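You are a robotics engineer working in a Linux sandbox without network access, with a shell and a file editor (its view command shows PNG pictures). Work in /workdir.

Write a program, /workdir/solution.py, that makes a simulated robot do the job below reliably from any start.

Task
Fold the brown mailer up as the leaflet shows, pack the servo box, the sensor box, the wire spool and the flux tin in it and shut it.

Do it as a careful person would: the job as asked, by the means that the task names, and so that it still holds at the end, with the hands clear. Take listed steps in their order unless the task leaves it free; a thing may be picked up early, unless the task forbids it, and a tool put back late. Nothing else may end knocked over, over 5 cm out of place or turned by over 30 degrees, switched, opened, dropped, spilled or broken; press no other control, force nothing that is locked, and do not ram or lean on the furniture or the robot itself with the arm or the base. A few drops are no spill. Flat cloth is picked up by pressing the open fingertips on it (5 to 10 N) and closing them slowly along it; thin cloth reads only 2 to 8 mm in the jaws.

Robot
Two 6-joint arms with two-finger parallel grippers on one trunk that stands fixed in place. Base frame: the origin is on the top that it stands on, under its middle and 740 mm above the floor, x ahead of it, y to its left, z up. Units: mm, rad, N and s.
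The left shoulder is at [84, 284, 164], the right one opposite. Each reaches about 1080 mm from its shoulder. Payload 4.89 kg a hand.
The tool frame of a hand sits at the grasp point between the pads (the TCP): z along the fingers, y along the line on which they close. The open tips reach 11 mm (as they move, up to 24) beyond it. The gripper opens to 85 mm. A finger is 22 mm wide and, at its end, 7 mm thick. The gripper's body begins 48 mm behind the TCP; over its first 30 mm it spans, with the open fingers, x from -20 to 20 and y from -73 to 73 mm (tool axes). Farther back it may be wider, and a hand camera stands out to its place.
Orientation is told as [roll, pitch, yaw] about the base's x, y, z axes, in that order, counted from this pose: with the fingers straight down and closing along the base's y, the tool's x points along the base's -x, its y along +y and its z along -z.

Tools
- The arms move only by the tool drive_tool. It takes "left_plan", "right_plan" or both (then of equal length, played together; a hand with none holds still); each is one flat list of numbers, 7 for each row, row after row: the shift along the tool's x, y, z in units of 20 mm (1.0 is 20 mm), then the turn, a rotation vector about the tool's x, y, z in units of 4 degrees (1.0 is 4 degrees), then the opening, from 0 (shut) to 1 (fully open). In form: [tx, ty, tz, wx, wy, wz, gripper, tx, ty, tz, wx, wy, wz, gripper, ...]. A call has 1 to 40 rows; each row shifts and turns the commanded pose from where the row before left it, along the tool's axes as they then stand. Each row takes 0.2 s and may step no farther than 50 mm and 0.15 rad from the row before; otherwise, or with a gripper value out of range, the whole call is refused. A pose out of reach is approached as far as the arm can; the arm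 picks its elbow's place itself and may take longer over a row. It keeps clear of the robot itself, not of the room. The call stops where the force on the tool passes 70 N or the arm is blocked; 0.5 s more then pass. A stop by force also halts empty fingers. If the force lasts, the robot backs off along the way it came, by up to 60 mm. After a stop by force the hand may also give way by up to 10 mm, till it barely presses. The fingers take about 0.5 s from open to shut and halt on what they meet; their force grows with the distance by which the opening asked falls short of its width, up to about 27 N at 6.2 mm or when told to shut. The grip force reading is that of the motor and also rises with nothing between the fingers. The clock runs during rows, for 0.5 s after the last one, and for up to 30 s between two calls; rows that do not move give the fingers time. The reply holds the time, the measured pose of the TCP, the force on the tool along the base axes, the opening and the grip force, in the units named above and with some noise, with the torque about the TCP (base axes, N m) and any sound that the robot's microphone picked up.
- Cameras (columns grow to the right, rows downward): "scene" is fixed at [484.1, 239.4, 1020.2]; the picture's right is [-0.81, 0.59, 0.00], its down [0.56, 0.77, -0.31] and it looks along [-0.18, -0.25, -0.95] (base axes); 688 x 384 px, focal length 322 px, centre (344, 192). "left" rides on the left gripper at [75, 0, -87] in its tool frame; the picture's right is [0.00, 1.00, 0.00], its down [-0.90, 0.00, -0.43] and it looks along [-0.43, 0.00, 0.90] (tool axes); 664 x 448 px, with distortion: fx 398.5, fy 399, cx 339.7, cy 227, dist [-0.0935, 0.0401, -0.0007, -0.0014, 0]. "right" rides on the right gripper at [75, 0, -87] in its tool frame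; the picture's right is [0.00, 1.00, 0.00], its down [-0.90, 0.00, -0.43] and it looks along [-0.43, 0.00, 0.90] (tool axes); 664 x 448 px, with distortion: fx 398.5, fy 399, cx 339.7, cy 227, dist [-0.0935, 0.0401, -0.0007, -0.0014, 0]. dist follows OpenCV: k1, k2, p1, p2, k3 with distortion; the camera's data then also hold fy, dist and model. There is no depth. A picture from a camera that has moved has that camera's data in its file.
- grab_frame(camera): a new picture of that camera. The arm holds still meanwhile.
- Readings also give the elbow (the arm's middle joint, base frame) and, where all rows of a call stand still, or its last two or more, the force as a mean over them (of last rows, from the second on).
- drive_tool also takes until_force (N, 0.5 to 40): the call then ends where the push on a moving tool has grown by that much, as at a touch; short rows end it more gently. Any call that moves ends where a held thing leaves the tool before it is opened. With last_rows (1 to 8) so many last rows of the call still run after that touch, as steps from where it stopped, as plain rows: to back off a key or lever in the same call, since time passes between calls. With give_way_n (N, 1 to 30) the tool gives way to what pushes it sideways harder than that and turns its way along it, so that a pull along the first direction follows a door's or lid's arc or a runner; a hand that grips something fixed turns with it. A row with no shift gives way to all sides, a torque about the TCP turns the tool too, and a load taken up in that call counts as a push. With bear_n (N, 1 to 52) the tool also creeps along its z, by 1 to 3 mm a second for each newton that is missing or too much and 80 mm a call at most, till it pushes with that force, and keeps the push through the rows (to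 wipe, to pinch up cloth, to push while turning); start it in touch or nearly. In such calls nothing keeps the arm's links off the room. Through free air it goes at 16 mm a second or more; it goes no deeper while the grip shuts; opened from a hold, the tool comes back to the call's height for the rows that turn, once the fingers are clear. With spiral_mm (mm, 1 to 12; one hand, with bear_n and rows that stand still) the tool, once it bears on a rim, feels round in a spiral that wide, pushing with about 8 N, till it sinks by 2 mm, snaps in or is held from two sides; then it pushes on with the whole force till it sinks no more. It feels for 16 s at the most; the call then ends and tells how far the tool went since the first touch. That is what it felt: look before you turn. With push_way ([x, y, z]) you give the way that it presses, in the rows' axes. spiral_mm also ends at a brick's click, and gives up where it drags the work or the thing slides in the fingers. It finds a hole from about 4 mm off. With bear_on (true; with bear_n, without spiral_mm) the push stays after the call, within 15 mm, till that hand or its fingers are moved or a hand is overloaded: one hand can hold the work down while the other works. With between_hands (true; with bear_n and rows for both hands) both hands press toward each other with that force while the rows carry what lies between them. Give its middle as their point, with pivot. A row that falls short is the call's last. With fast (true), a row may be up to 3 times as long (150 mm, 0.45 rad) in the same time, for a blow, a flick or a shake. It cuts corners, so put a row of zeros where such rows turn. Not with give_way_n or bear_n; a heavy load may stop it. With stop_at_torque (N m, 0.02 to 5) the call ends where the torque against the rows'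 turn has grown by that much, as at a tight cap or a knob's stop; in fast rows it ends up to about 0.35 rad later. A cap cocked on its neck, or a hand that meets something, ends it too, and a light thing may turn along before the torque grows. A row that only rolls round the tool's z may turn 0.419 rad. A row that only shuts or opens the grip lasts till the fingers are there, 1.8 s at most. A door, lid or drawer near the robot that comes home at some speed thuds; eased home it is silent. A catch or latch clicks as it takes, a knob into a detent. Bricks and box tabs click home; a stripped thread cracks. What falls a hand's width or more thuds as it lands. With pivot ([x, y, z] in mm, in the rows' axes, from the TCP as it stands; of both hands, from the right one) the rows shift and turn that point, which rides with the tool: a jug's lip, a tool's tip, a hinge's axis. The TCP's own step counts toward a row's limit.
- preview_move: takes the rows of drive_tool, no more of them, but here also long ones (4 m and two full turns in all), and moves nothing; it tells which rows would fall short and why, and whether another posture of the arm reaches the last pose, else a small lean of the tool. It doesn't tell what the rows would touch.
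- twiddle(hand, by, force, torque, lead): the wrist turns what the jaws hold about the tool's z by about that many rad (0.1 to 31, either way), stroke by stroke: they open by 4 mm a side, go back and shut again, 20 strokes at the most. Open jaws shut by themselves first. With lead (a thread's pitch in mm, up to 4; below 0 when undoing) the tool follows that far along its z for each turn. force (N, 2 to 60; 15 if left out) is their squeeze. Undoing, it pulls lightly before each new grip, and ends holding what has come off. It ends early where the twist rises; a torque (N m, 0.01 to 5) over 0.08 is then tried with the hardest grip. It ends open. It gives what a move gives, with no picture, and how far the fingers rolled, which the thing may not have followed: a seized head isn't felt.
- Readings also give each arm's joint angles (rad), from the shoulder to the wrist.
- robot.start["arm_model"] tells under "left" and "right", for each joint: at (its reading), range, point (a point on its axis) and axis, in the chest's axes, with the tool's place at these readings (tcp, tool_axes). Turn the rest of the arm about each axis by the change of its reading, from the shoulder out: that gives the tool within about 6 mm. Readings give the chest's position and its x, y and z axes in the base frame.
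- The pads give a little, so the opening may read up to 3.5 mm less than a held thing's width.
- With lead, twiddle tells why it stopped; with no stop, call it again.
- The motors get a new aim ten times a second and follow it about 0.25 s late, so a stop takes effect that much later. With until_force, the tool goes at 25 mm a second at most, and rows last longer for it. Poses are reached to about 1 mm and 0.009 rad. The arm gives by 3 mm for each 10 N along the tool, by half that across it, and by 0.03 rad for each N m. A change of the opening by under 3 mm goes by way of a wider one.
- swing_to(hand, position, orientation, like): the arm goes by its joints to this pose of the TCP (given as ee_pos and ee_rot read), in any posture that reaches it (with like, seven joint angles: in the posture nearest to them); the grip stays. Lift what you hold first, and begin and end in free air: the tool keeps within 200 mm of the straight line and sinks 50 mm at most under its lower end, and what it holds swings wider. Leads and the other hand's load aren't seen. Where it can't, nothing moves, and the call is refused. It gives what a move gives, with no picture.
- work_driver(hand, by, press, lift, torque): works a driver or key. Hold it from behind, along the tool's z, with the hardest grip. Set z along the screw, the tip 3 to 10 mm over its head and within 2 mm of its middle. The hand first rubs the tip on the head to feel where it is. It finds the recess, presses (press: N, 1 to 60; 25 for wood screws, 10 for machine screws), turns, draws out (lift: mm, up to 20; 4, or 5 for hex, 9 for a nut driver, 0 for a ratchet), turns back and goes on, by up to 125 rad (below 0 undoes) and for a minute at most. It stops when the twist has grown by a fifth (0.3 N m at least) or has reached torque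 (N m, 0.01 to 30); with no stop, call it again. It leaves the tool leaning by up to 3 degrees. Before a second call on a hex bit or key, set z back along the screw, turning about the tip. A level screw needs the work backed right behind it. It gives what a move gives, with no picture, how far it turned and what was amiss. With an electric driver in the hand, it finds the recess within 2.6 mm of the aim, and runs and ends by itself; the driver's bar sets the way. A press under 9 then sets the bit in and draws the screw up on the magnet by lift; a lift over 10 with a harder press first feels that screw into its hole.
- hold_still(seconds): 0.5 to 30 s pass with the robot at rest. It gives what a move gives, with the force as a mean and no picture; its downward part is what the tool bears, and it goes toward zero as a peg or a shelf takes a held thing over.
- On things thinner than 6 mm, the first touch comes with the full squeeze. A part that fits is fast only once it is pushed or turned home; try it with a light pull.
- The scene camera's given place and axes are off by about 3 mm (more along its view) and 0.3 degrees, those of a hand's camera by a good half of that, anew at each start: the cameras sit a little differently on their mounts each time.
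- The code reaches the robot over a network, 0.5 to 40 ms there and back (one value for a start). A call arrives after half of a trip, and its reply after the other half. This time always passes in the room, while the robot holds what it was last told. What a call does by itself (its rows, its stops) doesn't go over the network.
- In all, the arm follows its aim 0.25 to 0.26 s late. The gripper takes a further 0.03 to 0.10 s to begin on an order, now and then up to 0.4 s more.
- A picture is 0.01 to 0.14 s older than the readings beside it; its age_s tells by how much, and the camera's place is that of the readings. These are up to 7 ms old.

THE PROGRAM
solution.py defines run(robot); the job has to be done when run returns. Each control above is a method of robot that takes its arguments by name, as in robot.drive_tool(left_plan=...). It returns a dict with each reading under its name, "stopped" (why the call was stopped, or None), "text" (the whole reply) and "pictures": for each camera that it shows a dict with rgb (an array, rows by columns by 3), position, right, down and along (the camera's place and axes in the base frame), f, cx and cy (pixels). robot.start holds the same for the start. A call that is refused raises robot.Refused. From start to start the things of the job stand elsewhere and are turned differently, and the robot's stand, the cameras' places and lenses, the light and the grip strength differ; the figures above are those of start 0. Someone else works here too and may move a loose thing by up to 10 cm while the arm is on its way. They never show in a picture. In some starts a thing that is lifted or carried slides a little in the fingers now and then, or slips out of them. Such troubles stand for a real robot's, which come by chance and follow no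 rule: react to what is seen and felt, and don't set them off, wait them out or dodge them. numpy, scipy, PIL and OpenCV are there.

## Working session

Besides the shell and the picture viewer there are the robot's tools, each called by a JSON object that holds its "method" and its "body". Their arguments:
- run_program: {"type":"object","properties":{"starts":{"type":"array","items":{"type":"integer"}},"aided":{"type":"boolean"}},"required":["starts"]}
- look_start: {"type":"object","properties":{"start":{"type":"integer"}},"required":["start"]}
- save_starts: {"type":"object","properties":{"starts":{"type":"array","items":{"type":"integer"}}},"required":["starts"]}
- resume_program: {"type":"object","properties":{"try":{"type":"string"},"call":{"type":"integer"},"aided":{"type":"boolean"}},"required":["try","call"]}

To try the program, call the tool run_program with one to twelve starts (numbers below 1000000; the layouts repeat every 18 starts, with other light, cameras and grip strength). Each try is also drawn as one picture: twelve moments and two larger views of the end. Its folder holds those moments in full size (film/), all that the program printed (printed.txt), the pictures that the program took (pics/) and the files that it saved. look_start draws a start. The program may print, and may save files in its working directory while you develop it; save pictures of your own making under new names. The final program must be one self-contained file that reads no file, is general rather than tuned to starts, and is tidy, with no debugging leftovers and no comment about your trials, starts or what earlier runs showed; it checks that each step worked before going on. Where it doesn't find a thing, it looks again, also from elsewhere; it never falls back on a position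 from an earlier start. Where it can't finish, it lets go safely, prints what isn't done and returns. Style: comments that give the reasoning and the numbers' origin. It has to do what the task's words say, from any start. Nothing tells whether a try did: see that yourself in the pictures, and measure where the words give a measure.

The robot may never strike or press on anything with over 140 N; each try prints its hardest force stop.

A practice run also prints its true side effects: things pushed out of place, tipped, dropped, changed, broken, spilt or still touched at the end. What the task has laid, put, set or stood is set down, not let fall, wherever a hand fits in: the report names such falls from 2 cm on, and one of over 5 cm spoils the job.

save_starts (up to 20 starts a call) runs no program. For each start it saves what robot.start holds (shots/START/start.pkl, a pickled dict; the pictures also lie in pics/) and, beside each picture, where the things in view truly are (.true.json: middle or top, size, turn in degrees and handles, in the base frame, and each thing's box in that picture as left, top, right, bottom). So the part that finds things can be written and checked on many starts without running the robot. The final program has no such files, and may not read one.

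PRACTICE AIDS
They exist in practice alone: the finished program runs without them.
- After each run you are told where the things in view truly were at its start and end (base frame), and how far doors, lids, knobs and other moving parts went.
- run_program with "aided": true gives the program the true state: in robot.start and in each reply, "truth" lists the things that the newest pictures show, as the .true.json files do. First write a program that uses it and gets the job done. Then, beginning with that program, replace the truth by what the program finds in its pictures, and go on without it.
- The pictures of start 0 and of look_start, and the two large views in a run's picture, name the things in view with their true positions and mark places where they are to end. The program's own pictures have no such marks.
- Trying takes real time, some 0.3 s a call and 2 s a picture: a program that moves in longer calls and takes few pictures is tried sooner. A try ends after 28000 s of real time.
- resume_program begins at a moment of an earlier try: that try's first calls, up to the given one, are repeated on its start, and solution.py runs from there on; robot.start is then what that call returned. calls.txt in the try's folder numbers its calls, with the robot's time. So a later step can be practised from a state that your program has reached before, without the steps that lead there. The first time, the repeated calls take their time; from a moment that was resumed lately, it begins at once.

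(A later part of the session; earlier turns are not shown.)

```bash
cd /workdir && sed -n 300,600p src/60_moves.py
```

```text
        keys = list(zip(move.p, move.R, move.folds))[:move.peak + 1]
        moves.append(_with_pinch(keys, [ROLL_OPENING] * len(keys), s, move.cost, move.peak))
    return moves


def _astride(s, y, R, height, opening, wall=SIDE_X):
    """The TCP position at which the outer finger lies on the outer wall, its tip at that height."""
    tips = np.array([s * (wall + CARD / 2 + 1 - opening / 2), y, height + TIP[0] * abs(R[2, 0])])
    return tips - tip_reach(opening) * R[:, 2]


def _with_pinch(keys, openings, s, cost, peak):
    """A roll's last keys: astride the double wall, shut on it, rubbed down it, and pressing on its top."""
    p, R, folds = keys[-1]
    y, home = p[1] + TIP[2] * R[1, 2], {**folds, ("top", s): 90, ("inner", s): 90}
    pinch = _astride(s, y, R, 12, 11), R, home
    top = np.array([s * (DOUBLE_WALL_X - 1), y, BOX_HEIGHT + 3 + TIP[0] * abs(R[2, 0])]) - TIP[2] * R[:, 2], R, home
    tail = [(_astride(s, y, R, 12, ASTRIDE), R, folds), pinch, backed_off(pinch, -7.5 * EZ), backed_off(top, 10), top, backed_off(top, 30)]
    return Move(keys + tail, openings + [ASTRIDE, 11, ASTRIDE, ASTRIDE, 0, 0], double_wall(s), cost, peak=peak)


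def side_rerolls(folds, s):
    """A side flap that has sprung out again lies over the ears like a hook. The outer finger stands the wall
    up, and the inner one takes the flap down with it."""
    outer, wide, moves = ("outer", s), 80.0, []
    stages = [folds] + between(folds, {outer: 90}, 4)
    tops = [fold_up(f)[outer].at(s * TOP_X, 0) for f in stages]
    for y, sideways, camera in itertools.product((0, -10), (0, 10, 20, -10), (90, -90)):
        R = turn(EX, sideways) @ tool_axes(camera)
        keys = [(_astride(s, y, R, top[2] - 8, wide, abs(top[0])), R, f) for top, f in zip(tops, stages)]
        near = backed_off(keys[0], 10 * s * EX)
        keys = [backed_off(near, 70), near] + keys + [(_astride(s, y, R, tops[-1][2] - 6, ASTRIDE), R, stages[-1])]
        moves.append(_with_pinch(keys, [wide] * (len(keys) - 1) + [ASTRIDE], s, abs(sideways) / 12 + abs(y) / 12, len(keys) - 2))
    return moves


def double_wall(s):
    return [(name, s) for name in ("outer", "top", "inner", "front ear", "back ear")]


def top_presses(folds, point, touches):
    """Ways to press straight down on a point with the shut fingertips."""
    tools = [(tool_axes(camera, lean, camera), abs(lean) / 15) for camera in (90, -90) for lean in (0, 12, -12)]
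    return [pressing(point + EZ * TIP[0] * abs(R[2, 0]), R, 0.0, cost, folds, touches) for R, cost in tools]


def wall_top_holds(s):
    """Ways to hold the box beside the lid's way: both fingertips press on the outer edge of a double wall."""
    holds = []
    for y, lean, camera in itertools.product((-15, 0, 15), (22, 30), (0, 180)):
        R, out = tool_axes(camera, lean, 90 - 90 * s), turn(s * EY, lean) @ (s * EX)
        holds.append(pressing(np.array([s * (SIDE_X + 0.8), y, BOX_HEIGHT - 0.7]) + 4.5 * out, R, 64.0, (lean - 22) / 10))
    return holds


def tuck_grip(folds, x, sideways, spin):
    """The key at which the fingers, coming over its rim, lie flat on the tuck flap."""
    tuck = fold_up(folds)["tuck"]
    R = tuck.axes @ turn(EZ, sideways) @ np.column_stack([EX, EZ, -EY]) @ turn(EZ, spin)
    return tuck.at(x, TUCK_Y + 12 + TIP[0] * abs(np.sin(np.radians(sideways)))) - TIP[2] * R[:, 2], R, folds


def tuck_clamps(folds):
    """Ways to keep the lid from swinging, by gripping its tuck flap."""
    keys = [(tuck_grip(folds, x, sideways, spin), abs(sideways) / 25)
            for x, sideways, spin in itertools.product((0, -40, 40), (0, 15, -15, 30, -30), (0, 180))]
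    return [Move([backed_off(key, 105), backed_off(key, 60), backed_off(key, 15), key], 48.0, cost=cost, clamps=True)
            for key, cost in keys]


WING_OVERBEND, TUCK_BEND = 158.0, 102.0


def wing_pushes(folds, s):
    """A wing slips past the double wall only if it springs back to no less than a right angle."""
    name = "wing", s
    peak = {**folds, name: WING_OVERBEND}
    stages = [(folds, name, 13)] + stages_of(name, 13, folds, peak, 10) + stages_of(name, 13, peak, sprung_back(peak, folds), 3)
    out, reclined = 90 - 90 * s, turn(EX, (folds["back"] + folds["lid"] - 90) / 2)
    ways = [((s * 132, 180), reclined @ tool_axes(side, lean, out), tool_axes(side, last_lean, out - s * aside), (lean + last_lean - 60) / 40)
            for lean, last_lean, aside, side in itertools.product((25, 45), (35, 50), (20, 50, 80), range(0, 360, 30))]
    return sweeps(stages, 10, ways, [name], leave=22)


def tuck_bends(folds):
    """The gripped tuck flap is turned about its crease. It is not overbent: its spring is what keeps the lid shut."""
    peak = {**folds, "tuck": TUCK_BEND}
    stages = [folds] + between(folds, peak, 7) + between(peak, sprung_back(peak, folds), 3)
    moves = []
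    for x, sideways, spin in itertools.product((0, -30, 30), (0, 20, -20), (0, 180)):
        keys = [tuck_grip(f, x, sideways, spin) for f in stages]
        keys = [backed_off(keys[0], 105), backed_off(keys[0], 60)] + keys + [backed_off(keys[-1], 60), backed_off(keys[-1], 90)]
        moves.append(Move(keys, [48.0] * 3 + [24.0] * (len(keys) - 3), ["tuck"], abs(sideways) / 20 + abs(x) / 40, peak=9))
    return moves


SHUT_OPENING, TUCK_ENTRY = 46.0, 119.0


def lid_sweeps(folds):
    """The front fingertip draws the lid along by its tuck flap, till the rear one bears on the lid. From there
    on the two hold the corner between them at a fixed angle and turn with it: the flap's rim clears the front
    wall only if it is bent by 104 degrees or more. Once it is in, the rear finger presses the lid down alone."""
    start, stages, moves = folds["lid"], [], []
    corners = [(start, folds["tuck"], 12), (start + 14, folds["tuck"] + 10, 12), (max(start + 16, 25), 82, 15),
               (max(start + 18, 36), 100, 17)] + [(lid, TUCK_ENTRY, 17) for lid in (45, 54, 62, 70)]
    for first, second in zip(corners, corners[1:]):
        for lid, tuck, overlap in np.linspace(first, second, int(np.ceil(max(second[0] - first[0], 1) / 12)) + 1)[bool(stages):]:
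            stages.append(({**folds, "lid": lid, "tuck": tuck}, overlap))
    closing = [({**folds, "lid": lid, "tuck": tuck}, lean) for lid, tuck, lean in ((70, 103, 25), (80, 97, 22), (90, 90, 20))]
    tucks, lids = [fold_up(f)["tuck"] for f, _ in stages], [fold_up(f)["lid"] for f, _ in closing]
    for x, sideways, camera in itertools.product((0, -25, 25), (0, 12, -12), (0, 180)):
        def tool(lean):
            return turn(EY, sideways) @ tool_axes(camera, lean, -90)
        front = -np.sign(tool(0)[1, 1])
        keys = [pushing(f, tuck, (0, 1), (x, TUCK_END), tool(max(f["lid"] - 45, 0)), overlap, False, SHUT_OPENING, front)
                for (f, overlap), tuck in zip(stages, tucks)]
        keys += [(tip_against(tool(lean), lid.at(x, TUCK_Y - 22, -CARD / 2), lid.axes[:, 2], SHUT_OPENING, -front), tool(lean), f)
                 for (f, lean), lid in zip(closing, lids)]
        near = backed_off(keys[0], 16 * unit(tucks[0].axes[:, 2] * [0, -1, -1]))
        moves.append(Move([backed_off(near, 60), near] + keys + [backed_off(keys[-1], 60 * EZ)], SHUT_OPENING,
                          ["tuck", "lid", "front"], abs(sideways) / 12 + abs(x) / 30))
    return moves


def lid_presses(folds):
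    """The shut fingertips follow the lid down, a little behind the tuck flap's crease."""
    stages = [{**folds, "lid": lid, "tuck": 90 + (90 - lid) / 2} for lid in np.linspace(min(folds["lid"], 80) - 6, 90, 5)]
    moves = []
    for camera, lean in itertools.product(range(0, 360, 45), (0, 15, -15)):
        R = tool_axes(camera, lean, camera)
        lids = [fold_up(f)["lid"] for f in stages]
        keys = [(tip_against(R, lid.at(0, TUCK_Y - 20, -CARD / 2), lid.axes[:, 2]), R, f) for lid, f in zip(lids, stages)]
        moves.append(Move([backed_off(keys[0], 50)] + keys, 0.0, ["lid", "tuck"], abs(lean) / 15))
    return moves


def stowings(folds, spot, across, width):
    """Ways to lower a thing, held GRIP_HEIGHT above its foot, to a spot of the floor, with the fingers closing along a heading."""
    moves = []
    for camera in (across + 90, across - 90):
        key = np.array([*spot, CARD + GRIP_HEIGHT + tip_reach(width)]), tool_axes(camera), folds
        moves.append(Move([backed_off(key, 110), backed_off(key, 70), backed_off(key, 8), key], width + 7, snug=9.0))
    return moves


def tilted(p, R, s):
    """A pose that rides along as the mailer is tipped by 8 degrees to lift one side flap off the table."""
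    edge, tip = np.array([-s * SIDE_X, 0, 0]), turn(-s * EY, 8)
    return edge + (p - edge) @ tip.T, tip @ R


def usable(holds, stages, leaning=()):
    """The card slack of holds that come in before some stages, stay through them and leave after them."""
    p, R = np.array([h.p for h in holds]), np.array([h.R for h in holds])
    openings, slack = np.array([h.opening for h in holds]), np.full(len(holds), 1e3)
    for folds, key in [(f, 3) for f in stages[::2]] + [(f, k) for f in (stages[-1], stages[0]) for k in (2, 1, 0)]:
        slabs = {name: slab for name, slab in fold_up(folds).items() if key < 3 or name not in leaning}
        for width in np.unique(openings):
            alive = (slack > 0) & (openings == width)
            slack[alive] = np.minimum(slack[alive], card_slack(slabs, p[alive, key], R[alive, key], width))
    return slack


class Choice:
    """Moves of one kind, with their costs and a few of their keys for a first sifting."""

    def __init__(self, moves, costs, keys):
        self.moves, self.costs, self.opening = moves, costs, max(m.opening for m in moves)
        self.p, self.R = np.array([m.p[keys] for m in moves]), np.array([m.R[keys] for m in moves])

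    def sift(self, room, mailer, hand, among):
        """Rough merits (minus infinity where a move is ruled out) and the arm's balls."""
        merit, among = np.full(len(self.moves), -np.inf), np.flatnonzero(among)
        q, reach = inverse_kinematics(hand, *mailer.to_base(self.p[among], self.R[among]))
        among, q = among[reach.min(1) > 0], q[reach.min(1) > 0]
        slack, balls, radii = room.arm_slack(hand, q, self.opening, rough=True)
        merit[among] = comfort(slack.min(1) + 3) - self.costs[among]
        return merit, dict(zip(among, balls)), radii


class Task:
    """The moves of a working hand and, if it needs one, the holds that go with them. Whatever
    does not depend on where the mailer stands is worked out here, once."""

    def __init__(self, moves, holds=(), leaning=(), tilt=0):
        self.held, self.tilt, self.work, self.holds = bool(holds), tilt, None, None
        self.stages, openings, touches = moves[0].folds, moves[0].openings, moves[0].touches
        p, R = np.array([m.p for m in moves]), np.array([m.R for m in moves])
        slack = np.full(len(moves), 1e3)
        for k, folds in enumerate(self.stages):
            alive = slack > 0
            slack[alive] = np.minimum(slack[alive], 
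                                      card_slack(fold_up(folds), p[alive, k], R[alive, k], openings[k], touches) + moves[0].snug)
        keys = np.unique(np.linspace(0, len(self.stages) - 1, 5).astype(int))
        self.work = self._choice(moves, slack, keys)
        self.rims = np.array([rim_points(folds) for folds in self.stages])
        self.swept = np.vstack(self.rims[keys])
        self.ideal = -self.work.costs.min() if self.work else -np.inf
        if holds and self.work:
            self._match_holds(holds, leaning)

    @staticmethod
    def _choice(moves, slack, keys):
        costs = np.array([m.cost for m in moves]) + np.maximum(5 - slack, 0)
        return Choice([m for m, s in zip(moves, slack) if s > 0], costs[slack > 0], keys) if slack.max() > 0 else None

    def _match_holds(self, holds, leaning):
        self.holds = self._choice(holds, usable(holds, self.stages, leaning), [3])
        if self.holds:
            holder, radii = place_gripper(self.holds.p[:, 0], self.holds.R[:, 0], self.holds.opening, rough=True)
            worker, own = place_gripper(np.array([m.p[::2] for m in self.work.moves]),
                                        np.array([m.R[::2] for m in self.work.moves]), self.work.opening, rough=True)
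            self.pair_slack = np.array([ball_gap(w.reshape(-1, 3), np.tile(own, len(w)), holder, radii)
                                        for w in worker]) - HANDS_GAP + 3
            self.ideal = (comfort(self.pair_slack) - self.work.costs[:, None] - self.holds.costs).max()

    def staff(self, room, mailer, holding=None, hands=HANDS):
        """The best (merit, hand, move, hold) with the mailer standing so, or None. A hand that
        is already holding the mailer is gladly left where it is."""
        if not self.work or (self.held and not self.holds):
            return None
        if room.card_slack(mailer.origin + self.swept @ mailer.axes.T) < -8:
            return None
        options = [option for hand in hands for option in self._options(room, mailer, hand, holding)]
        options.sort(key=lambda option: -option[0])
        best, checked = None, {}

        def check(hand, move, rims):
            if (hand, move) not in checked:
                p, R = move.entry
                if move.clamps:
                    last = move.p[-1:], move.R[-1:]
                    p, R = (np.concatenate(a) for a in zip((p, R), tilted(*last, self.tilt), last))
                slack, q, balls, radii = room.pose_slack(hand, *mailer.to_base(p, R), move.opening)
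                links = mailer.from_base(balls[:, -len(LINK_RADII):])
                slack = np.minimum(slack, ball_gap(links, LINK_RADII, rims, np.zeros(rims.shape[-2])))
                unbroken = np.abs(np.diff(q, axis=0)).max() < 2  # no joint may wrap round its stop
                checked[hand, move] = (slack.min() if unbroken else -1), balls, radii
            return checked[hand, move]

        for rough, cost, hand, move, hold in options[:30]:
            if best and rough <= best[0] + 1:
                break
            slack, balls, radii = check(hand, move, self.rims)
            merit = comfort(slack) - cost
            if hold and slack > 0:
                hold_slack, hold_balls, hold_radii = check(OTHER[hand], hold, self.swept)
                gaps = np.r_[ball_gap(balls, radii, hold_balls[-1], hold_radii), ball_gap(balls[-1], radii, hold_balls, hold_radii)]
                merit += comfort(hold_slack) + comfort(gaps.min() - HANDS_GAP)
            if np.isfinite(merit) and (best is None or merit > best[0]):
                best = float(merit), hand, move, hold
        return best

    def _options(self, room, mailer, hand, holding):
        """The most promising (rough merit, cost, hand, move, hold) for one working hand."""
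        work, holds = self.work, self.holds
        merit, work_balls, radii = work.sift(room, mailer, hand, np.ones(len(work.moves), bool))
        if not self.held:
            return [(m, work.costs[i], hand, work.moves[i], None) for i, m in enumerate(merit) if np.isfinite(m)]
        fitting = (self.pair_slack[np.isfinite(merit)] > 0).any(0)
        if not fitting.any():
            return []
        tips = mailer.origin + (holds.p[:, 0] + 20 * holds.R[:, 0, :, 2]) @ mailer.axes.T
        hold_merit, hold_balls, _ = holds.sift(room, mailer, OTHER[hand], fitting & (room.on_table(tips) > 35))
        kept = 2.5 * np.array([holding == (OTHER[hand], h) for h in holds.moves])
        pairs = merit[:, None] + hold_merit + kept + comfort(self.pair_slack)
        best = np.argsort(-pairs, axis=None)[:200]
        rows, columns = np.unravel_index(best[np.isfinite(pairs.flat[best])], pairs.shape)
        if not len(rows):
            return []
        gaps = ball_gap(np.array([work_balls[i] for i in rows]), radii, np.array([hold_balls[j] for j in columns]), radii).min(1)
        totals = pairs[rows, columns] - comfort(self.pair_slack[rows, columns]) + comfort(gaps - HANDS_GAP + 3)
        return [(total, work.costs[i] + holds.costs[j] - kept[j], hand, work.moves[i], holds.moves[j])
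                for total, i, j in zip(totals, rows, columns) if np.isfinite(total)]


def comfort(slack):
    """A merit for slack: none of it rules a way out, more than 15 mm brings nothing more."""
    return np.where(slack > 0, np.minimum(slack - 15, 0) / 3, -np.inf)
```

```bash
cd /workdir && cat src/65_places.py src/70_work.py
```

```text
# ---------------------------------------------------------------------------- choosing a place
GRID = np.array([28.0, 28.0, 15.0])  # steps in x, y and yaw
SWEEP = np.array([1.0, 1.0, 2.0])  # mm that count for one of each


class Places:
    """The places on a grid round the present one to which the mailer can be slid over the table."""

    def __init__(self, room, mailer, grips, holding=None):
        turns = range(24) if grips[0].clamps else [0]
        cells = np.array(list(itertools.product(range(-19, 20), range(-19, 20), turns)))
        places = mailer.place + cells * GRID
        rims = rim_points(mailer.folds)
        # From a tight spot the mailer may be taken anywhere that is no tighter.
        least = min(0, room.card_slack(mailer.origin + rims @ mailer.axes.T))
        free = room.on_table(places * [1, 1, 0]) >= min(75, room.on_table(mailer.origin))
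        for some in (rims[::12], rims):
            chunks = np.array_split(places[free], free.sum() * len(some) // 20000 + 1)
            free[free] = np.concatenate([room.card_slack(placed(chunk, some)[0]) for chunk in chunks]) >= least - 0.01
        cells, self.places = cells[free], places[free]
        index = np.full((41, 41, 24), -1)
        index[tuple(cells.T)] = np.arange(len(cells))
        self.start = index[0, 0, 0]
        steps = np.array([step for step in itertools.product((-1, 0, 1), repeat=3) if step > (0, 0, 0)])
        neighbours = index[tuple(((cells[:, None] + steps) % index.shape).T)].T
        first, step = np.nonzero(neighbours >= 0)
        second, legs = neighbours[first, step], length(steps * GRID * SWEEP)[step]
        self.costs, self.ways = np.full(len(cells), np.inf), {}
        for hand, grip in itertools.product(HANDS, grips):
            if self._slack(room, hand, grip, mailer.place[None], slice(None), False)[0].min() < 0:
                continue
            slack, q = self._slack(room, hand, grip, self.places, [1], True)
            slack = slack.min(1)
            slack[self.start] = max(slack[self.start], 1)
            good = (np.minimum(slack[first], slack[second]) > 0) & (np.abs(q[first, 0] - q[second, 0]).max(1) < 1)
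            weights = legs * (1 - comfort(np.maximum(slack[second], 1)))
            graph = csr_matrix((weights[good], (first[good], second[good])), (len(cells),) * 2)
            costs, before = dijkstra(graph, False, self.start, return_predecessors=True)
            costs += 100 * grip.cost + (0 if holding == (hand, grip) else 250)
            self.ways.update({i: (hand, grip, before) for i in np.flatnonzero(costs < self.costs)})
            self.costs = np.minimum(self.costs, costs)

    @staticmethod
    def _slack(room, hand, grip, places, keys, rough):
        p, axes = placed(places, grip.p[keys])
        return room.pose_slack(hand, p, axes[:, None] @ grip.R[keys], grip.opening, rough)[:2]

    def best(self, merit_at, good_enough, tries=150):
        """The (merit, hand, grip, chain of places) that leads to a place of high merit, or None.
        Places are sampled, near ones first, and later more and more around the best so far."""
        rng, best, untried = np.random.default_rng(0), None, np.isfinite(self.costs)
        for attempt in range(4 * tries):
            if not untried.any() or (best and (best[0] > good_enough or attempt > tries)):
                break
            weights = untried / (self.costs + 100) ** 2
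            if best and attempt % 2:
                offsets = self.places - self.places[best[1]]
                offsets[:, 2] = wrap(offsets[:, 2])
                weights = untried / (length(offsets * SWEEP) + 20) ** 6
            i = rng.choice(len(weights), p=weights / weights.sum())
            untried[i] = False
            merit = merit_at(self.places[i]) - self.costs[i] / 500
            if np.isfinite(merit) and (best is None or merit > best[0]):
                best = merit, i
        if best is None:
            return None
        hand, grip, before = self.ways[best[1]]
        chain = [best[1]]
        while chain[-1] != self.start:
            chain.append(before[chain[-1]])
        return best[0], hand, grip, self.places[chain[::-1]]



# ---------------------------------------------------------------------------- working
HOLD_FORCE = 32.0


class Bench:
    """The robot at its table: gets the hands about and carries tasks out."""

    def __init__(self, robot):
        self.arms = Arms(robot)
        self.room = self.mailer = self.holding = None

    def slack_function(self, hand, opening, alone=False):
        other = self.arms.balls(OTHER[hand])
        other = [part[-len(LINK_RADII):][FIXED_LINKS] for part in other] if alone else other
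        card = list(self.mailer.slabs().values()) if self.mailer else []

        def slack_of(q):
            slack, balls, radii = self.room.arm_slack(hand, q, opening)
            near = np.r_[np.ones(len(radii) - len(LINK_RADII), bool), WRIST_LINKS]
            return np.minimum.reduce([slack, ball_gap(balls, radii, *other) - HANDS_GAP - 6,
                                      slab_gap(card, balls[..., near, :], radii[near]) - 12])
        return slack_of

    def path_to(self, hand, p, R, opening, alone=False):
        goal, reach = inverse_kinematics(hand, p, R)
        slack_of = self.slack_function(hand, max(opening, self.arms.opening[hand]), alone)
        if reach < 0 or slack_of(goal) < -12:
            return None
        return find_path(hand, self.arms.joints(hand), goal, slack_of)

    def travel(self, hand, p, R, opening):
        """Take a hand through free air to a pose; the other arm makes way if need be."""
        path = self.path_to(hand, p, R, opening)
        if path is None and not self.holding:
            wanted = self.path_to(hand, p, R, opening, alone=True)
            if wanted:
                line = np.vstack([joint_line(a, b, 90) for a, b in zip(wanted, wanted[1:])])
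                self.park(OTHER[hand], self.room.arm_slack(hand, line, opening, rough=True)[1:])
                path = self.path_to(hand, p, R, opening)
        if path is None:
            raise Trouble(f"the {hand} arm has no free way")
        self.arms.follow(hand, path, opening)

    def park(self, hand, *keep_off):
        """Take an arm to the nearest posture that is well clear of some sets of balls."""
        arms = self.arms
        now, opening = arms.joints(hand), arms.opening[hand]
        balls = np.vstack([np.column_stack([b.reshape(-1, 3), np.resize(r, b.size // 3)]) for b, r in keep_off])
        balls = np.vstack([balls, balls + [0, 0, 70, 0]])  # an arm that hangs just over the other one boxes it in
        balls = balls[np.unique(np.round(balls / 25), axis=0, return_index=True)[1]]

        def gap_at(q):
            return ball_gap(*self.room.arm_slack(hand, q, opening, rough=True)[1:], balls[:, :3], balls[:, 3])

        if gap_at(now) > 45:
            return
        p, R = arms.aim[hand]
        rng = np.random.default_rng(1)
        upright = tool_axes(np.degrees(np.arctan2(R[1, 0], R[0, 0])))
        p = p + rng.normal(size=(300, 3)) * [200, 200, 0] + EZ * rng.uniform(0, 350, (300, 1))
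        q, reach = inverse_kinematics(hand, p, np.array([R, upright] * 150))
        slack_of = self.slack_function(hand, opening)
        q = q[(reach > 0.05) & (slack_of(q) > 3)]
        gap = np.array([gap_at(posture) for posture in q])
        cost = length((q - now) * JOINT_SWEEP) + 8 * np.maximum(80 - gap, 0) + 15 * np.maximum(20 - slack_of(q), 0)
        for i in [i for i in np.argsort(cost) if gap[i] > HANDS_GAP + 15][:6]:
            path = find_path(hand, now, q[i], slack_of)
            if path:
                return arms.follow(hand, path)
        raise Trouble(f"the {hand} arm cannot make way")

    def clear_away(self, hand, *keep_off):
        """Park an arm; if the other one has it boxed in, that one draws back first."""
        try:
            self.park(hand, *keep_off)
        except Trouble:
            balls, radii = self.arms.balls(hand)
            self.park(OTHER[hand], (balls, radii + 90))
            self.park(hand, *keep_off)

    def swept(self, hand, move):
        return self.room.pose_slack(hand, *self.mailer.to_base(move.p, move.R), move.opening)[2:]

    def press(self, hand, way, newtons, farthest):
        """Go on that way, by so many mm at most, till the hand presses with this force."""
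        arms = self.arms
        z = arms.aim[hand][1][:, 2]
        give = 0.15 * (way + z * (z @ way))  # the arm gives 0.3 mm per N along the tool, half that across
        gone = 0.0
        while gone < farthest:
            missing = newtons + arms.force(hand) @ way
            if missing < 0.15 * newtons:
                return
            step = give * missing if missing < newtons - 3 else way * min(2.5, newtons * give @ way)
            arms.shift(hand, step, step=2, rest=2)
            gone += length(step)
        raise Trouble(f"the {hand} hand met nothing to press on")

    def take_hold(self, hand, hold, *keep_off, newtons=HOLD_FORCE):
        """The other arm first gets clear of the hold and of some more sets of balls."""
        if self.holding == (hand, hold):
            try:
                return self.park(OTHER[hand], *keep_off) if keep_off else None
            except Trouble:
                pass
        self.let_go()
        poses = hold.poses(self.mailer, entering=True)
        self.clear_away(OTHER[hand], self.swept(hand, hold), *keep_off)
        self.travel(hand, *poses[0], hold.opening)
        self.arms.drive(hand, poses[1:3], step=25, rest=1)
        self.arms.drive(hand, poses[3:], step=5, rest=2)
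        self.holding = hand, hold
        if hold.clamps:
            self.arms.drive(hand, [], 0, rest=4)
            if hold.entry[0] is not hold.p:
                self.arms.drive(hand, hold.poses(self.mailer)[3:], step=2)
                self.press(hand, -EZ, 7, 6)
        else:
            self.press(hand, -EZ, newtons, 22)

    def let_go(self):
        if self.holding:
            (hand, hold), self.holding = self.holding, None
            poses = hold.poses(self.mailer)
            poses = [(p + (self.arms.aim[hand][0] - poses[3][0]) * [1, 1, 0], R) for p, R in poses]
            if hold.clamps:
                self.arms.drive(hand, [], hold.opening, rest=3)
            self.arms.drive(hand, poses[2:3], step=4)
            self.arms.drive(hand, poses[1::-1], step=30)

    def slide(self, hand, grip, chain):
        """Slide the mailer over the table through a chain of places."""
        p, axes = placed(chain, grip.p)
        R, rims = axes @ grip.R[3], placed(chain, rim_points(self.mailer.folds))[0]
        passed = self.room.pose_slack(hand, np.vstack([p[:, 3], p[-1]]), np.vstack([R, R[[-1] * 4]]), grip.opening)[2:]
        self.take_hold(hand, grip, passed, (rims, np.full(rims.shape[1], 10.0)))
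        p = p[:, 3]
        self.arms.drive(hand, zip(p + EZ, R), step=18)
        self.arms.drive(hand, [(p[-1], R[-1])], rest=1)
        self.mailer = self.mailer.moved(*chain[-1])

    def make_room(self, task):
        """Slide the mailer to a better place if the hands are cramped at this one."""
        here = task.staff(self.room, self.mailer, self.holding)
        if here and here[0] > task.ideal - 7:
            return
        folds = self.mailer.folds
        grips = [hold for hold in ON_FRONT if hold.cost < 0.7 and abs(hold.p[3, 0]) < 40]
        grips += [hold for s in SIDES if folds["inner", s] > 80 for hold in ON_DOUBLE_WALL[s] if hold.cost < 0.7 and hold.p[3, 1] == 0]
        grips += [self.holding[1]] if self.holding and self.holding[1] in ON_FRONT + ON_DOUBLE_WALL[1] + ON_DOUBLE_WALL[-1] else []
        grips = [grip for grip, slack in zip(grips, usable(grips, [folds])) if slack > 0]
        found = Places(self.room, self.mailer, grips, self.holding).best(
            lambda place: (task.staff(self.room, self.mailer.moved(*place)) or [-np.inf])[0], task.ideal - 3)
        if found and (not here or found[0] > here[0] + 1):
            self.slide(*found[1:])

    def prepare(self, task):
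        """Bring the hands into place for a task. Returns the working hand and its move."""
        staffing = task.staff(self.room, self.mailer, self.holding)
        if staffing is None:
            raise Trouble("the hands cannot get at the mailer")
        _, hand, move, hold = staffing
        if hold:
            self.take_hold(OTHER[hand], hold)
        else:
            self.let_go()
            self.clear_away(OTHER[hand], self.swept(hand, move))
        self.travel(hand, *move.poses(self.mailer)[0], move.openings[0])
        return hand, move

    def pick(self, hand, move):
        """Start a flat flap by the friction of the fingertips on its rim."""
        arms, mailer = self.arms, self.mailer
        poses = move.poses(mailer)
        (above, R), out = poses[1], mailer.axes @ move.out
        for newtons in move.newtons + np.array([0, 1, 2]):
            arms.drive(hand, poses[1:2], step=25, rest=2)
            # The tips have to bear lightly on the table to meet a rim that is only 3 mm high.
            arms.shift(hand, -EZ * (7.5 + arms.pose(hand)[0][2] - above[2]), step=3, rest=1)
            arms.shift(hand, -6 * out, step=3, rest=2)
            self.press(hand, -out, newtons, 16)
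            start = arms.aim[hand][0] * [1, 1, 0] + EZ * (above[2] - 6)
            start, radius = start - out, move.radius - 0.3 * newtons
            angles = np.radians(np.r_[0:6:1.5, 6:move.angle:3, move.angle])
            arms.drive(hand, [(start + radius * ((np.cos(a) - 1) * out + np.sin(a) * EZ), R) for a in angles], rest=15)
            lifted = arms.force(hand) @ out > 4
            arms.drive(hand, poses[3:], step=12)
            if lifted:
                return
        raise Trouble("the flap keeps slipping off the fingertips")

    def push(self, hand, move, dwell=0.0, tilt=0):
        """Push a flap over, hold it there while the crease takes its set, and ease it back. A side flap
        that lies flat is first laid on the fingertips by tilting the mailer."""
        poses = move.poses(self.mailer)
        self.arms.drive(hand, poses[1:2], step=25)
        if tilt:
            holder, hold = self.holding
            level = self.arms.aim[holder]
            self.arms.drive(holder, [self.mailer.to_base(*tilted(hold.p[3], hold.R[3], tilt))], step=3)
            self.arms.drive(hand, poses[2:3], step=8)
            self.arms.drive(holder, [level], step=3)
        self.arms.drive(hand, poses[2:move.peak + 1], step=8, rest=1)
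        self.arms.wait(dwell)
        self.arms.drive(hand, poses[move.peak + 1:-1], step=12)
        self.arms.drive(hand, poses[-1:], step=30)

    def roll(self, hand, move):
        """Roll a side flap in, squeeze it against the outer wall till its tabs drop into their slots, and press it home."""
        arms, poses = self.arms, move.poses(self.mailer)
        arms.drive(hand, poses[1:2], step=25)
        arms.drive(hand, poses[2:move.peak + 1], step=7)
        arms.wait(3)
        for pose in poses[move.peak + 1:-5]:
            arms.drive(hand, [pose], ASTRIDE, step=5, rest=2)
        (first, R), (last, _), rubbed, above, top, away = poses[-6:]
        # The hand follows the closing fingers, so that the outer one stays on its wall.
        for asked in (27, 20, 13, 6, 0, 0):
            width = max(asked, arms.width(hand) - 7, 10)
            arms.drive(hand, [(last + (first - last) * (width - 11) / (ASTRIDE - 11), R)], asked, rest=2)
        arms.drive(hand, [rubbed], step=2, rest=2)
        # Easing off slowly gives the tabs time to drop.
        for asked in (7, 10.2, ASTRIDE):
            arms.drive(hand, [], asked, rest=3)
        arms.drive(hand, [above], step=20)
        arms.drive(hand, [top], 0, step=4, rest=2)
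        arms.shift(hand, -14 * EZ, step=2, rest=2, until_force=25)
        arms.wait(2)
        arms.drive(hand, [above], step=5)
        arms.drive(hand, [away], step=25)

    def press_down(self, hand, move, newtons, deepest, dwell=0.0):
        """Press with this force, but go no more than so many mm past the move's last key."""
        poses = move.poses(self.mailer)
        self.arms.drive(hand, poses[1:3], step=25, rest=1)
        self.arms.drive(hand, [(poses[3][0] - deepest * EZ, poses[3][1])], step=2, rest=2, until_force=newtons)
        self.arms.wait(dwell)
        self.arms.drive(hand, poses[2:3], step=5)
        self.arms.drive(hand, poses[1:2], step=25)

    def bend(self, hand, move, dwell):
        """Grip a flap, turn it, and let it go where it comes to rest."""
        arms, poses = self.arms, move.poses(self.mailer)
        arms.drive(hand, poses[1:3], step=20, rest=1)
        arms.drive(hand, [], 0, rest=4)
        arms.drive(hand, poses[3:move.peak + 1], step=6)
        arms.wait(dwell)
        arms.drive(hand, poses[move.peak + 1:-2], step=6)
        arms.drive(hand, [], move.openings[-1], rest=3)
        arms.drive(hand, poses[-2:], step=20)

    def tuck_in(self, hand, move):
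        """Swing the lid over, feel the tuck flap in behind the front wall, and press the lid down."""
        arms, poses = self.arms, move.poses(self.mailer)
        arms.drive(hand, poses[1:2], step=25)
        arms.drive(hand, poses[2:-6], step=6, rest=1)
        for deeper in (0, 3, 6):
            entry = [(p + deeper * self.mailer.axes @ [0, 0.85, -0.5], R) for p, R in poses[-7:-4]]
            arms.drive(hand, entry[:1], step=3, rest=1)
            if not arms.drive(hand, entry[1:], step=3, rest=1, until_force=10):
                break
        arms.drive(hand, poses[-4:-3], step=4, rest=1)
        self._press_lid(hand, poses[-3:-1], poses[-1])

    def press_shut(self, hand, move):
        poses = move.poses(self.mailer)
        self.arms.drive(hand, poses[1:2], step=20, rest=1)
        self._press_lid(hand, poses[2:], poses[0])

    def _press_lid(self, hand, poses, away):
        arms = self.arms
        arms.drive(hand, poses + [(poses[-1][0] - 8 * EZ, poses[-1][1])], step=3, rest=2, until_force=18)
        self.press(hand, -EZ, 12, 12)
        arms.wait(12)
        arms.shift(hand, 8 * EZ, step=1.5)
        arms.drive(hand, [away], step=20)

    def pick_up(self, hand, p, R, width):
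        arms = self.arms
        self.travel(hand, p + 90 * EZ, R, width + 20)
        arms.drive(hand, [(p + 25 * EZ, R)], step=25)
        arms.drive(hand, [(p, R)], step=8, rest=1)
        arms.drive(hand, [], 0, rest=4)
        arms.drive(hand, [(p + 10 * EZ, R)], step=5)
        arms.drive(hand, [(p + 90 * EZ, R)], step=20, rest=3)

    def stow(self, hand, move):
        arms, poses = self.arms, move.poses(self.mailer)
        self.travel(hand, *poses[0], 0)
        arms.drive(hand, poses[1:2], step=20)
        arms.drive(hand, poses[2:3], step=10, rest=1)
        arms.shift(hand, -12 * EZ, step=2, until_force=3)
        arms.drive(hand, [], move.opening, rest=3)
        arms.drive(hand, poses[2:3], step=5)
        arms.drive(hand, poses[:1], step=20)
```

```bash
cd /workdir && cat dev/x0.py dev/x2.py dev/x3.py dev/c2.py
```

```text
# ======== dev harness
import time
LOG=True; LOOK=False; SPLIT=0; LAYOUT=2
np.set_printoptions(precision=1,suppress=True,linewidth=200)
TN={'front':'front wall','back':'back wall','lid':'lid','tuck':'tuck flap'}
for s_,w_ in ((1,'right'),(-1,'left')):
    for a_,b_ in (('front ear','front ear'),('back ear','back ear'),('wing','lid wing'),('outer','outer wall'),('top','wall top'),('inner','inner wall')): TN[a_,s_]=w_+' '+b_
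SHORT={k:(k if isinstance(k,str) else ''.join(w[0] for w in k[0].split())+'+-'[k[1]<0]) for k in TN}
def wall(point,inward):
    n=heading(inward); return Slab(np.array([*point,0.])-n*500,np.column_stack([np.cross(EZ,n),EZ,n]),rectangle(-3000,3000,-100,2000),500)
def leaflet_true(c,yaw):
    M=turn(EZ,yaw); up=unit(M@[0,170,265.]); x=M[:,0]
    return Slab(np.array([c[0],c[1],0])+M@[0,-96,0],np.column_stack([x,up,np.cross(x,up)]),rectangle(-212,212,0,318),5)
LAY={0:((306,-88,73),(-180,-100,90),(258,287,13),420),1:((32,-217,-38),(367,54,-42),(368,-481,127),'B'),2:((323,-148,96),(-176,-100,89),(234,256,-99),420),3:((302,-85,120),(-180,-100,105),(275,279,32),420),
5:((302,-85,62),(-180,-20,90),(273,366,-10),420),6:((213,-89,70),(-228,-100,100),(238,346,-11),368),7:((212,-92,62),(-228,-100,85),(120,240,99),368),8:((13,-237,5),(367,27,-37),(414,-552,24),'B'),9:((252,-144,57),(-180,-100,90),(81,229,97),420),
10:((21,-196,-24),(341,66,-41),(450,-440,0),'B'),11:((126,80,-87),(528,144,-100),(254,-313,166),'C'),12:((200,-107,127),(-228,-100,90),(255,263,-100),368),13:((62,-210,-40),(402,15,-58),(400,-520,0),'B'),14:((56,-205,-65),(361,45,-56),(376,-535,73),'B'),
15:((32,-207,-16),(352,60,-32),(406,-560,148),'B'),16:((149,-39,-96),(527,122,-86),(264,-382,-29),'C'),17:((253,-73,103),(-228,-100,105),(208,251,-87),368)}
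def true_room(k):
    m,l,bd,fam=LAY[k]; corner,inw={'B':((365,-810),45),'C':((-70,-590),0)}.get(fam) or ((fam,530),180)
    c=np.array([*corner,0.]); table=Slab(c,turn(EZ,inw),rectangle(0,850,0,1200),0)
    return Room(table,[wall(corner,inw+90),wall((c+850*heading(inw))[:2],inw+180)],[leaflet_true(l,l[2]),Slab([bd[0],bd[1],13],turn(EZ,bd[2]),rectangle(-95,95,-120,120),14)])
class Spy:
    def __init__(s,robot): s.r=robot; s.start=robot.start; s.T={}; s.seen=set(); s.note(robot.start); s.log=False; s.b=None; s.n=0; s.told={}
    def note(s,l):
        s.seen=set()
        for t in l.get('truth',[]): s.T[t['name']]=t; s.seen.add(t['name'])
        return l
    def folds(s,every=False): return ' '.join('%s%s=%d'%(SHORT[k],'' if 'brown mailer '+n in s.seen else '?',s.T['brown mailer '+n]['now']) for k,n in TN.items() if 'brown mailer '+n in s.T and abs(s.T['brown mailer '+n]['now'])>1 and (every or s.told.get(k)!=round(s.T['brown mailer '+n]['now'])) and not s.told.update({k:round(s.T['brown mailer '+n]['now'])}))
    def __getattr__(s,name):
        f=getattr(s.r,name)
        def g(**k):
            key=[x for x in k if x.endswith('_plan')]
            if s.log and SPLIT and key and len(k[key[0]])>7*SPLIT:
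                P=k[key[0]]
                for i in range(0,len(P),7*SPLIT):
                    l=g(**{**k,key[0]:P[i:i+7*SPLIT]})
                    if l['stopped']: break
                return l
            l=s.note(f(**k)); s.n+=1
            if s.log and name in('drive_tool','hold_still'):
                h=s.h='left' if 'left_plan' in k else 'right' if 'right_plan' in k else s.h; m=s.b.mailer; t=s.T.get('brown mailer',{})
                F=np.array(l.get(h+'_mean force',l[h+'_force']))
                print(' #%d %s t%.0f'%(s.n,h[0],l['time']),m.from_base(np.array(l[h+'_ee_pos'])),'F',F@m.axes,'w%.1f'%l[h+'_gripper_width'],s.folds(),'H',np.array(l[OTHER[h]+'_force'])@m.axes,m.from_base(np.array(t.get('centre',[0,0,0])))[:2],t.get('yaw'),t.get('tilt') or '',(l['stopped'] or '')[:70],[x for x in l['text'].split('\n') if 'ound' in x or 'lick' in x or 'hear' in x or 'thud' in x] or '')
            return l
        return g
def truth_mailer(b,cams=()):
    spy=b.arms.robot
    for c in cams: b.arms.picture(c)
    t=spy.T['brown mailer']; f=dict(b.mailer.folds) if b.mailer else dict(FLAT)
    for k,n in TN.items():
        if 'brown mailer '+n in spy.T: f[k]=spy.T['brown mailer '+n]['now']
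    b.mailer=Mailer(t['centre'][0],t['centre'][1],t['yaw'],f); print('truth',t['centre'],t['yaw'],spy.folds(True))
def setup(robot):
    import builtins; f=open('log.txt','w'); global print
    def print(*a): builtins.print(*a,file=f,flush=True)
    spy=Spy(robot); b=Bench(spy); spy.b=b; spy.h='left'
    b.room=true_room(LAYOUT if RESUME else min(LAY,key=lambda k:length(np.array(LAY[k][0])-[*spy.T['brown mailer']['centre'][:2],spy.T['brown mailer']['yaw']])))
    if RESUME:
        b.mailer=Mailer(*RESUME['mailer']); spy.n=RESUME['call']; b.arms.aim={h:(np.array(p),np.array(R)) for h,(p,R) in RESUME['aim'].items()}; b.arms.opening=RESUME['opening']; spy.T=RESUME['T']
    else: truth_mailer(b)
    return spy,b
def do(b,moves,kind,held=ON_FLOOR,leaning=(),**kw):
    t0=time.time(); task=Task(moves,held,leaning,kw.get('tilt',0)); t1=time.time(); was=b.mailer.place
    if b.mailer.folds['front']>70: b.make_room(task)
    if (was!=b.mailer.place).any(): print('slid',was,b.mailer.place); truth_mailer(b,['scene'] if LOOK else [])
    st=task.staff(b.room,b.mailer,b.holding)
    print('task','%.1fs %.1fs'%(t1-t0,time.time()-t1),st and (round(st[0],1),st[1],st[2].p[2],st[2].R[2][:,2]*100,st[3] and (st[3].p[3],st[3].R[3][:,2]*100)))
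    spy=b.arms.robot; spy.log=False
    hand,move=b.prepare(task); truth_mailer(b,[hand] if LOOK else []); spy.log=LOG
    getattr(b,kind)(hand,move,**kw); spy.log=False
    truth_mailer(b,[hand])
    return hand,move
def stage(b,name):
    """True if this stage is to be run; prints a resume mark."""
    global RESUME
    if RESUME:
        if RESUME['name']!=name: return False
        RESUME=None
    else:
        b.let_go(); b.arms.drive('left',[],rest=1); m=b.mailer; spy=b.arms.robot
        open('mark_%s.txt'%name,'w').write(repr(dict(name=name,call=spy.n,mailer=[float(m.origin[0]),float(m.origin[1]),float(m.yaw),{k:float(v) for k,v in m.folds.items()}],aim={h:(p.tolist(),R.tolist()) for h,(p,R) in b.arms.aim.items()},opening={h:float(v) for h,v in b.arms.opening.items()},T=spy.T)))
    print('== STAGE',name,b.arms.robot.n); return True
def run(robot):
    global LOG,SPLIT
    spy,b=setup(robot); F=lambda:b.mailer.folds
    if stage(b,'front'):
        LOG=False
        do(b,picks(F(),['front'],[(x,-114.5) for x in (-55,-32,32,55)],50,15),'pick')
        LOG=True
        do(b,front_pushes(F()),'push',dwell=10)
    if stage(b,'back'):
        LOG=True; SPLIT=0
        do(b,picks(F(),['tuck'],[(x,277) for x in (-30,0,30)],55,15),'pick',ON_LID)
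        LOG=False
        do(b,back_raises(F()),'push',ON_FLOOR+ON_SIDE_FLAPS,dwell=2)
    LOG=True; SPLIT=8
    if stage(b,'over'):
        do(b,back_overbends(F()),'push',lid_stops(F()),('lid','tuck'),dwell=10)
        truth_mailer(b,['scene'])
    for s in SIDES:
        H=ON_FRONT+([] if s>0 else ON_DOUBLE_WALL[1])
        if stage(b,'ears%d'%s):
            LOG=False
            for e in ('back ear','front ear'):
                do(b,ear_pushes(F(),(e,s)),'push',ON_FRONT,dwell=10)
        LOG=True
        if stage(b,'roll%d'%s):
            do(b,side_rolls(F(),s),'push',H,dwell=10,tilt=s)
        SPLIT=4
        if stage(b,'pinch%d'%s):
            do(b,side_pinches(F(),s),'pinch',ON_BACK[-s] if s>0 else H,[('wing',-s),('back ear',-s),'back'])
            truth_mailer(b,['scene','left','right'])
            if F()['inner',s]<80 or F()['top',s]<80: break
    stage(b,'end')
SPOTS={'servo box':((0,-18),0,52),'sensor box':((0,26),0,50),'wire spool':((-51,1),90,38),'flux tin':((51,1),90,39)}
def run(robot):
    global LOG,SPLIT
    spy,b=setup(robot); F=lambda:b.mailer.folds
    if stage(b,'end'):
        LOG=True; SPLIT=0
        truth_mailer(b,['scene']); SPLIT=0
        do(b,top_presses(F(),np.array([(DOUBLE_WALL_X-1),-10,BOX_HEIGHT+1]),double_wall(1)),'press_down',(),newtons=25,deepest=14,dwell=2)
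        for k in range(2):
            if F()['inner',-1]<80: do(b,side_rerolls(F(),-1),'roll',ON_DOUBLE_WALL[1])
    if 0 and stage(b,'pack'):
        for name,(spot,across,width) in SPOTS.items():
            t=spy.T[name]; task=Task(stowings(F(),spot,across,width)); best=None
            for hand in HANDS:
                st=task.staff(b.room,b.mailer,hands=[hand])
                for cam in ((t['yaw']+90,t['yaw']-90) if 'box' in name else range(0,360,30)):
                    p=np.array([*t['centre'][:2],8+GRIP_HEIGHT+tip_reach(width)]); R=tool_axes(cam)
                    sl,q=Room(b.room.table,b.room.walls,b.room.things[:1]).pose_slack(hand,np.array([p,p+90*EZ]),np.array([R,R]),width+20)[:2]
                    if st and sl.min()>0:
                        c=st[0]+comfort(sl.min())-abs(q[0,5]-inverse_kinematics(hand,*st[2].poses(b.mailer)[0])[0][5])
                        if not best or c>best[0]: best=c,hand,st[2],p,R
            _,hand,move,p,R=best; print(name,best[:2])
            b.park(OTHER[hand],b.swept(hand,move)); spy.log=True
            b.pick_up(hand,p,R,width); b.arms.wait(1); b.stow(hand,move); spy.log=False; truth_mailer(b,[hand])
            print([(n,b.mailer.from_base(np.array(spy.T[n]['centre'])),spy.T[n]['yaw']-b.mailer.yaw,spy.T[n]['tilt']) for n in SPOTS])
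    SPLIT=0
    for s in SIDES:
        if stage(b,'wing%d'%s): do(b,wing_pushes(F(),s),'push',tuck_clamps(F()),['tuck'],dwell=10)
    H=wall_top_holds(1)+wall_top_holds(-1); L=double_wall(1)+double_wall(-1)
    if stage(b,'tuck'): do(b,tuck_bends(F()),'bend',H,L,dwell=8)
    if stage(b,'shut'):
        SPLIT=3
        do(b,lid_sweeps(F()),'tuck_in',H,L)
    if stage(b,'home'):
        b.arms.wait(10); truth_mailer(b,['scene','left','right'])
    stage(b,'fin')
import sys; sys.path[:0]=['/workdir','/workdir/dev']
from solution import *
import pickle,json,os
class R: pass
sheet=[]
for s in [int(a) for a in sys.argv[1:]] or sorted(int(x) for x in os.listdir('/workdir/shots')):
    st=pickle.load(open(f'/workdir/shots/{s}/start.pkl','rb')); r=R(); r.start=st; arms=Arms(r); k=s%18; room=true_room(k)
    B=np.vstack([np.column_stack(arms.balls(h)) for h in HANDS]); t0=time.time()
    V=[View(p,B[:,:3],B[:,3],c) for c,p in st['pictures'].items()]; t1=time.time()
    T=find_table(V); t2=time.time(); L,ls=find_leaflet(V,T); t3=time.time()
    for v in V: v.cover(leaflet_slab(L).corners())
    M,ms=find_blank(V,T); t4=time.time(); Bd,bs=find_board(V,T,Mailer(*M)); t5=time.time()
    tc=room.table.at(425,600); ty=np.degrees(np.arctan2(*room.table.axes[1::-1,0])); y=np.degrees(np.arctan2(*T.axes[1::-1,0]))
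    d=lambda a,b,p:np.r_[(np.array(a)-b)[:2],wrap(a[2]-b[2],p)].round()
    print('%2d'%s,'T',((T.origin-tc)@room.table.axes)[:2].round(),round(wrap(y-ty,180),1),'L',d(L,LAY[k][1],360),'%.2f'%ls,'M',d(M,LAY[k][0],360),'%.2f'%ms,'B',d(Bd,LAY[k][2],180),'%.2f'%bs,np.diff([t0,t1,t2,t3,t4,t5]))
    v=V[0]; im=st['pictures'][v.camera]['rgb'][...,::-1].copy(); cl=np.stack([1-v.free,v.green*v.free,v.brown*v.free],-1)
    for sl in [T,leaflet_slab(L),Slab(Bd*[1,1,0]+8*EZ,turn(EZ,Bd[2]),centred(BOARD),0)]+list(Mailer(*M).slabs().values()): cv2.polylines(im,[v.outline(sl.corners())],True,(0,255,255),1,shift=4)
    sheet.append(cv2.resize(np.hstack([im,(cl*255).astype(np.uint8)]),(688,192),interpolation=cv2.INTER_AREA))
sheet+=[sheet[0]*0]*(-len(sheet)%3)
cv2.imwrite('/workdir/pics/room.png',np.vstack([np.hstack(sheet[i:i+3]) for i in range(0,len(sheet),3)]))
```

```bash
cd /workdir && for r in runs/0[2-4]*; do echo $r $(ls $r/pics/*.png 2>/dev/null | wc -l); done; ls runs/036*/pics | head -80 | tr '\n' ' '; cat runs/036*/pics/$(ls runs/036*/pics | grep json | tail -1); grep truth runs/036*/log.txt | head -40; cat dev/fake.py dev/dry.py
```

```text
runs/020_start2 0
runs/021_start2 0
runs/021_start20 0
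runs/022_start2 0
runs/023_start2 0
runs/024_start2 0
runs/025_start2 6
runs/026_start2 1
runs/027_start2 2
runs/028_start2 9
runs/029_start2 1
runs/030_start2 0
runs/031_start2 5
runs/032_start2 5
runs/033_start2 2
runs/034_start2 6
runs/035_start2 6
runs/036_start2 12
runs/037_start2 7
runs/038_start2 3
runs/039_start2 11
runs/040_start2 11
runs/041_start2 10
212_left.json 212_left.png 220_left.json 220_left.png 239_right.json 239_right.png 277_right.json 277_right.png 278_scene.json 278_scene.png 279_left.json 279_left.png 280_right.json 280_right.png 310_right.json 310_right.png 343_right.json 343_right.png 344_scene.json 344_scene.png 345_left.json 345_left.png 346_right.json 346_right.png {"position": [423.6, -17.5, 192.3], "right": [0.9294, -0.3691, -0.0001], "down": [-0.3321, -0.8361, 0.4366], "along": [-0.1613, -0.4057, -0.8997], "f": 398.5, "cx": 339.7, "cy": 227.0, "fy": 399.0, "dist": [-0.0935, 0.0401, -0.0007, -0.0014, 0], "model": "radial", "age_s": 0.04}truth [299.0, -198.0, 2.0] -44.0 front=90 back=71 lid?=-29 tuck?=23 fe+=86 be+=88 fe-=-10 be-?=-7
truth [299.0, -198.0, 2.0] -44.0 front=90 back?=71 lid?=-29 tuck?=23 fe+=86 be+=88 fe-=89 be-=-6
truth [299.0, -198.0, 2.0] -44.0 front=90 back=71 lid?=-29 tuck?=23 fe+=86 be+=88 fe-=89 be-=-6
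truth [299.0, -199.0, 2.0] -44.0 front=90 back?=73 lid?=-29 tuck?=23 fe+=86 be+=88 fe-=89 be-=87
truth [299.0, -200.0, 2.0] -44.0 front=89 back=72 lid=-29 tuck?=23 fe+=86 be+=88 fe-=89 be-=87
truth [299.0, -200.0, 2.0] -44.0 front=89 back=72 lid?=-29 tuck?=23 fe+=86 be+=88 o+=47 t+=1 i+=1 fe-=89 be-=87
truth [304.0, -201.0, 2.0] -42.0 front=86 back=90 lid=-29 tuck?=23 fe+?=86 be+?=88 o+?=47 t+?=1 i+=1 fe-=89 be-=88
truth [304.0, -201.0, 2.0] -42.0 front?=86 back?=90 lid?=-29 tuck?=23 fe+=89 be+=89 o+=89 t+=76 i+=102 fe-=89 be-=88
truth [304.0, -201.0, 2.0] -42.0 front?=86 back?=90 lid?=-29 tuck?=23 fe+=89 be+?=89 o+=89 t+=76 i+=102 fe-=89 be-=88
truth [308.0, -57.0, 3.0] 158.0 front=89 back=89 lid?=-29 tuck?=23 fe+=89 be+?=89 o+=89 t+=77 i+=101 fe-=89 be-=87
truth [311.0, -58.0, 2.0] 158.0 front=89 back=88 lid=-29 tuck?=23 fe+=89 be+?=89 o+=89 t+=78 i+=102 fe-?=89 be-?=87
truth [310.0, -56.0, 2.0] 158.0 front=88 back=88 lid=-29 tuck?=23 fe+?=89 be+?=89 o+?=89 t+?=78 i+=101 fe-=89 be-?=87 o-=46 t-=1 i-=1
truth [312.0, -57.0, 2.0] 158.0 front=88 back=87 lid=-29 tuck=23 fe+?=89 be+?=89 o+?=89 t+?=78 i+=101 fe-?=89 be-?=87 o-=45 t-=1 i-=1
truth [312.0, -57.0, 2.0] 158.0 front?=88 back=86 lid?=-29 tuck?=23 fe+?=89 be+=89 o+?=89 t+?=78 i+=101 fe-=89 be-=89 o-=89 t-=77 i-=101
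truth [312.0, -57.0, 2.0] 158.0 front?=88 back?=86 lid?=-29 tuck?=23 fe+=89 be+=89 o+=89 t+=79 i+=101 fe-=89 be-?=89 o-=89 t-=77 i-=101
# kinematic stand-in for the robot: rows are followed exactly, no forces
import pickle,json,numpy as np
class Fake:
    class Refused(Exception): pass
    def __init__(s,S,start):
        s.S=S; s.start=pickle.load(open(f'/workdir/shots/{start}/start.pkl','rb')); T=[]
        for c in ('scene','left','right'): T+=json.load(open(f'/workdir/shots/{start}/pics/000_{c}.true.json'))['things']
        s.start['truth']=T; s.l=dict(s.start); s.t=0
    def drive_tool(s,**k):
        S=s.S; l=dict(s.l)
        for h in ('left','right'):
            if h+'_plan' not in k: continue
            p=np.array(l[h+'_ee_pos'],float); R=S.Rotation.from_euler('xyz',l[h+'_ee_rot']).as_matrix()@S.TOOL_DOWN
            rows=np.reshape(k[h+'_plan'],(-1,7)); assert len(rows)<=40
            for r in rows:
                assert np.linalg.norm(r[:3])*20<=50 and np.radians(np.linalg.norm(r[3:6])*4)<=.15
                p=p+R@r[:3]*20; R=R@S.Rotation.from_rotvec(np.radians(r[3:6]*4)).as_matrix()
            l[h+'_ee_pos']=p; l[h+'_ee_rot']=S.Rotation.from_matrix(R@S.TOOL_DOWN).as_euler('xyz'); l[h+'_gripper_width']=rows[-1,6]*85
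            l[h+'_joint angles']=np.insert(S.inverse_kinematics(h,p,R)[0],2,0)
        l['time']+=len(rows)*.2+.5; s.l=l; return l
    def grab_frame(s,camera): return s.start
# kinematic dry run: folds jump to the move's last stage
import sys; sys.path[:0]=['/workdir','/workdir/dev']
import solution as S, fake, os
os.chdir('/tmp'); S.open=lambda n,m:sys.stdout if n=='log.txt' else open(n,m)
S.Bench.press=lambda *a,**k:None
fake.Fake.hold_still=lambda s,seconds:s.l
tm=S.truth_mailer; S.truth_mailer=lambda b,cams=():None if b.mailer else tm(b)
do=S.do
def dry(b,moves,kind,*a,**k):
    S.LOG=False; h,m=do(b,moves,kind,*a,**k); f=dict(m.folds[-1])
    if kind=='pick': f={n:(v*.45 if n in m.touches else v) for n,v in f.items()}
    b.mailer=b.mailer.folded(f); print('  t=%.0f'%b.arms.reply['time'],kind,m.touches)
S.do=dry
import why
pk=S.Bench.park
def park(b,h,*k):
    try: return pk(b,h,*k)
    except S.Trouble:
        p,R=b.arms.aim[h]; print('park fail',h,b.mailer.from_base(p),b.slack_function(h,0)(b.arms.joints(h)),why.why(b.room,h,S.np.array([p,p]),S.np.array([R,R]),0),b.arms.joints(h),'other',S.ball_gap(*b.arms.balls(h),*b.arms.balls(S.OTHER[h])),'card',S.slab_gap(b.mailer.slabs().values(),*b.arms.balls(h)),b.mailer.folds); raise
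S.Bench.park=park
S.run(fake.Fake(S,int(sys.argv[1])))
```

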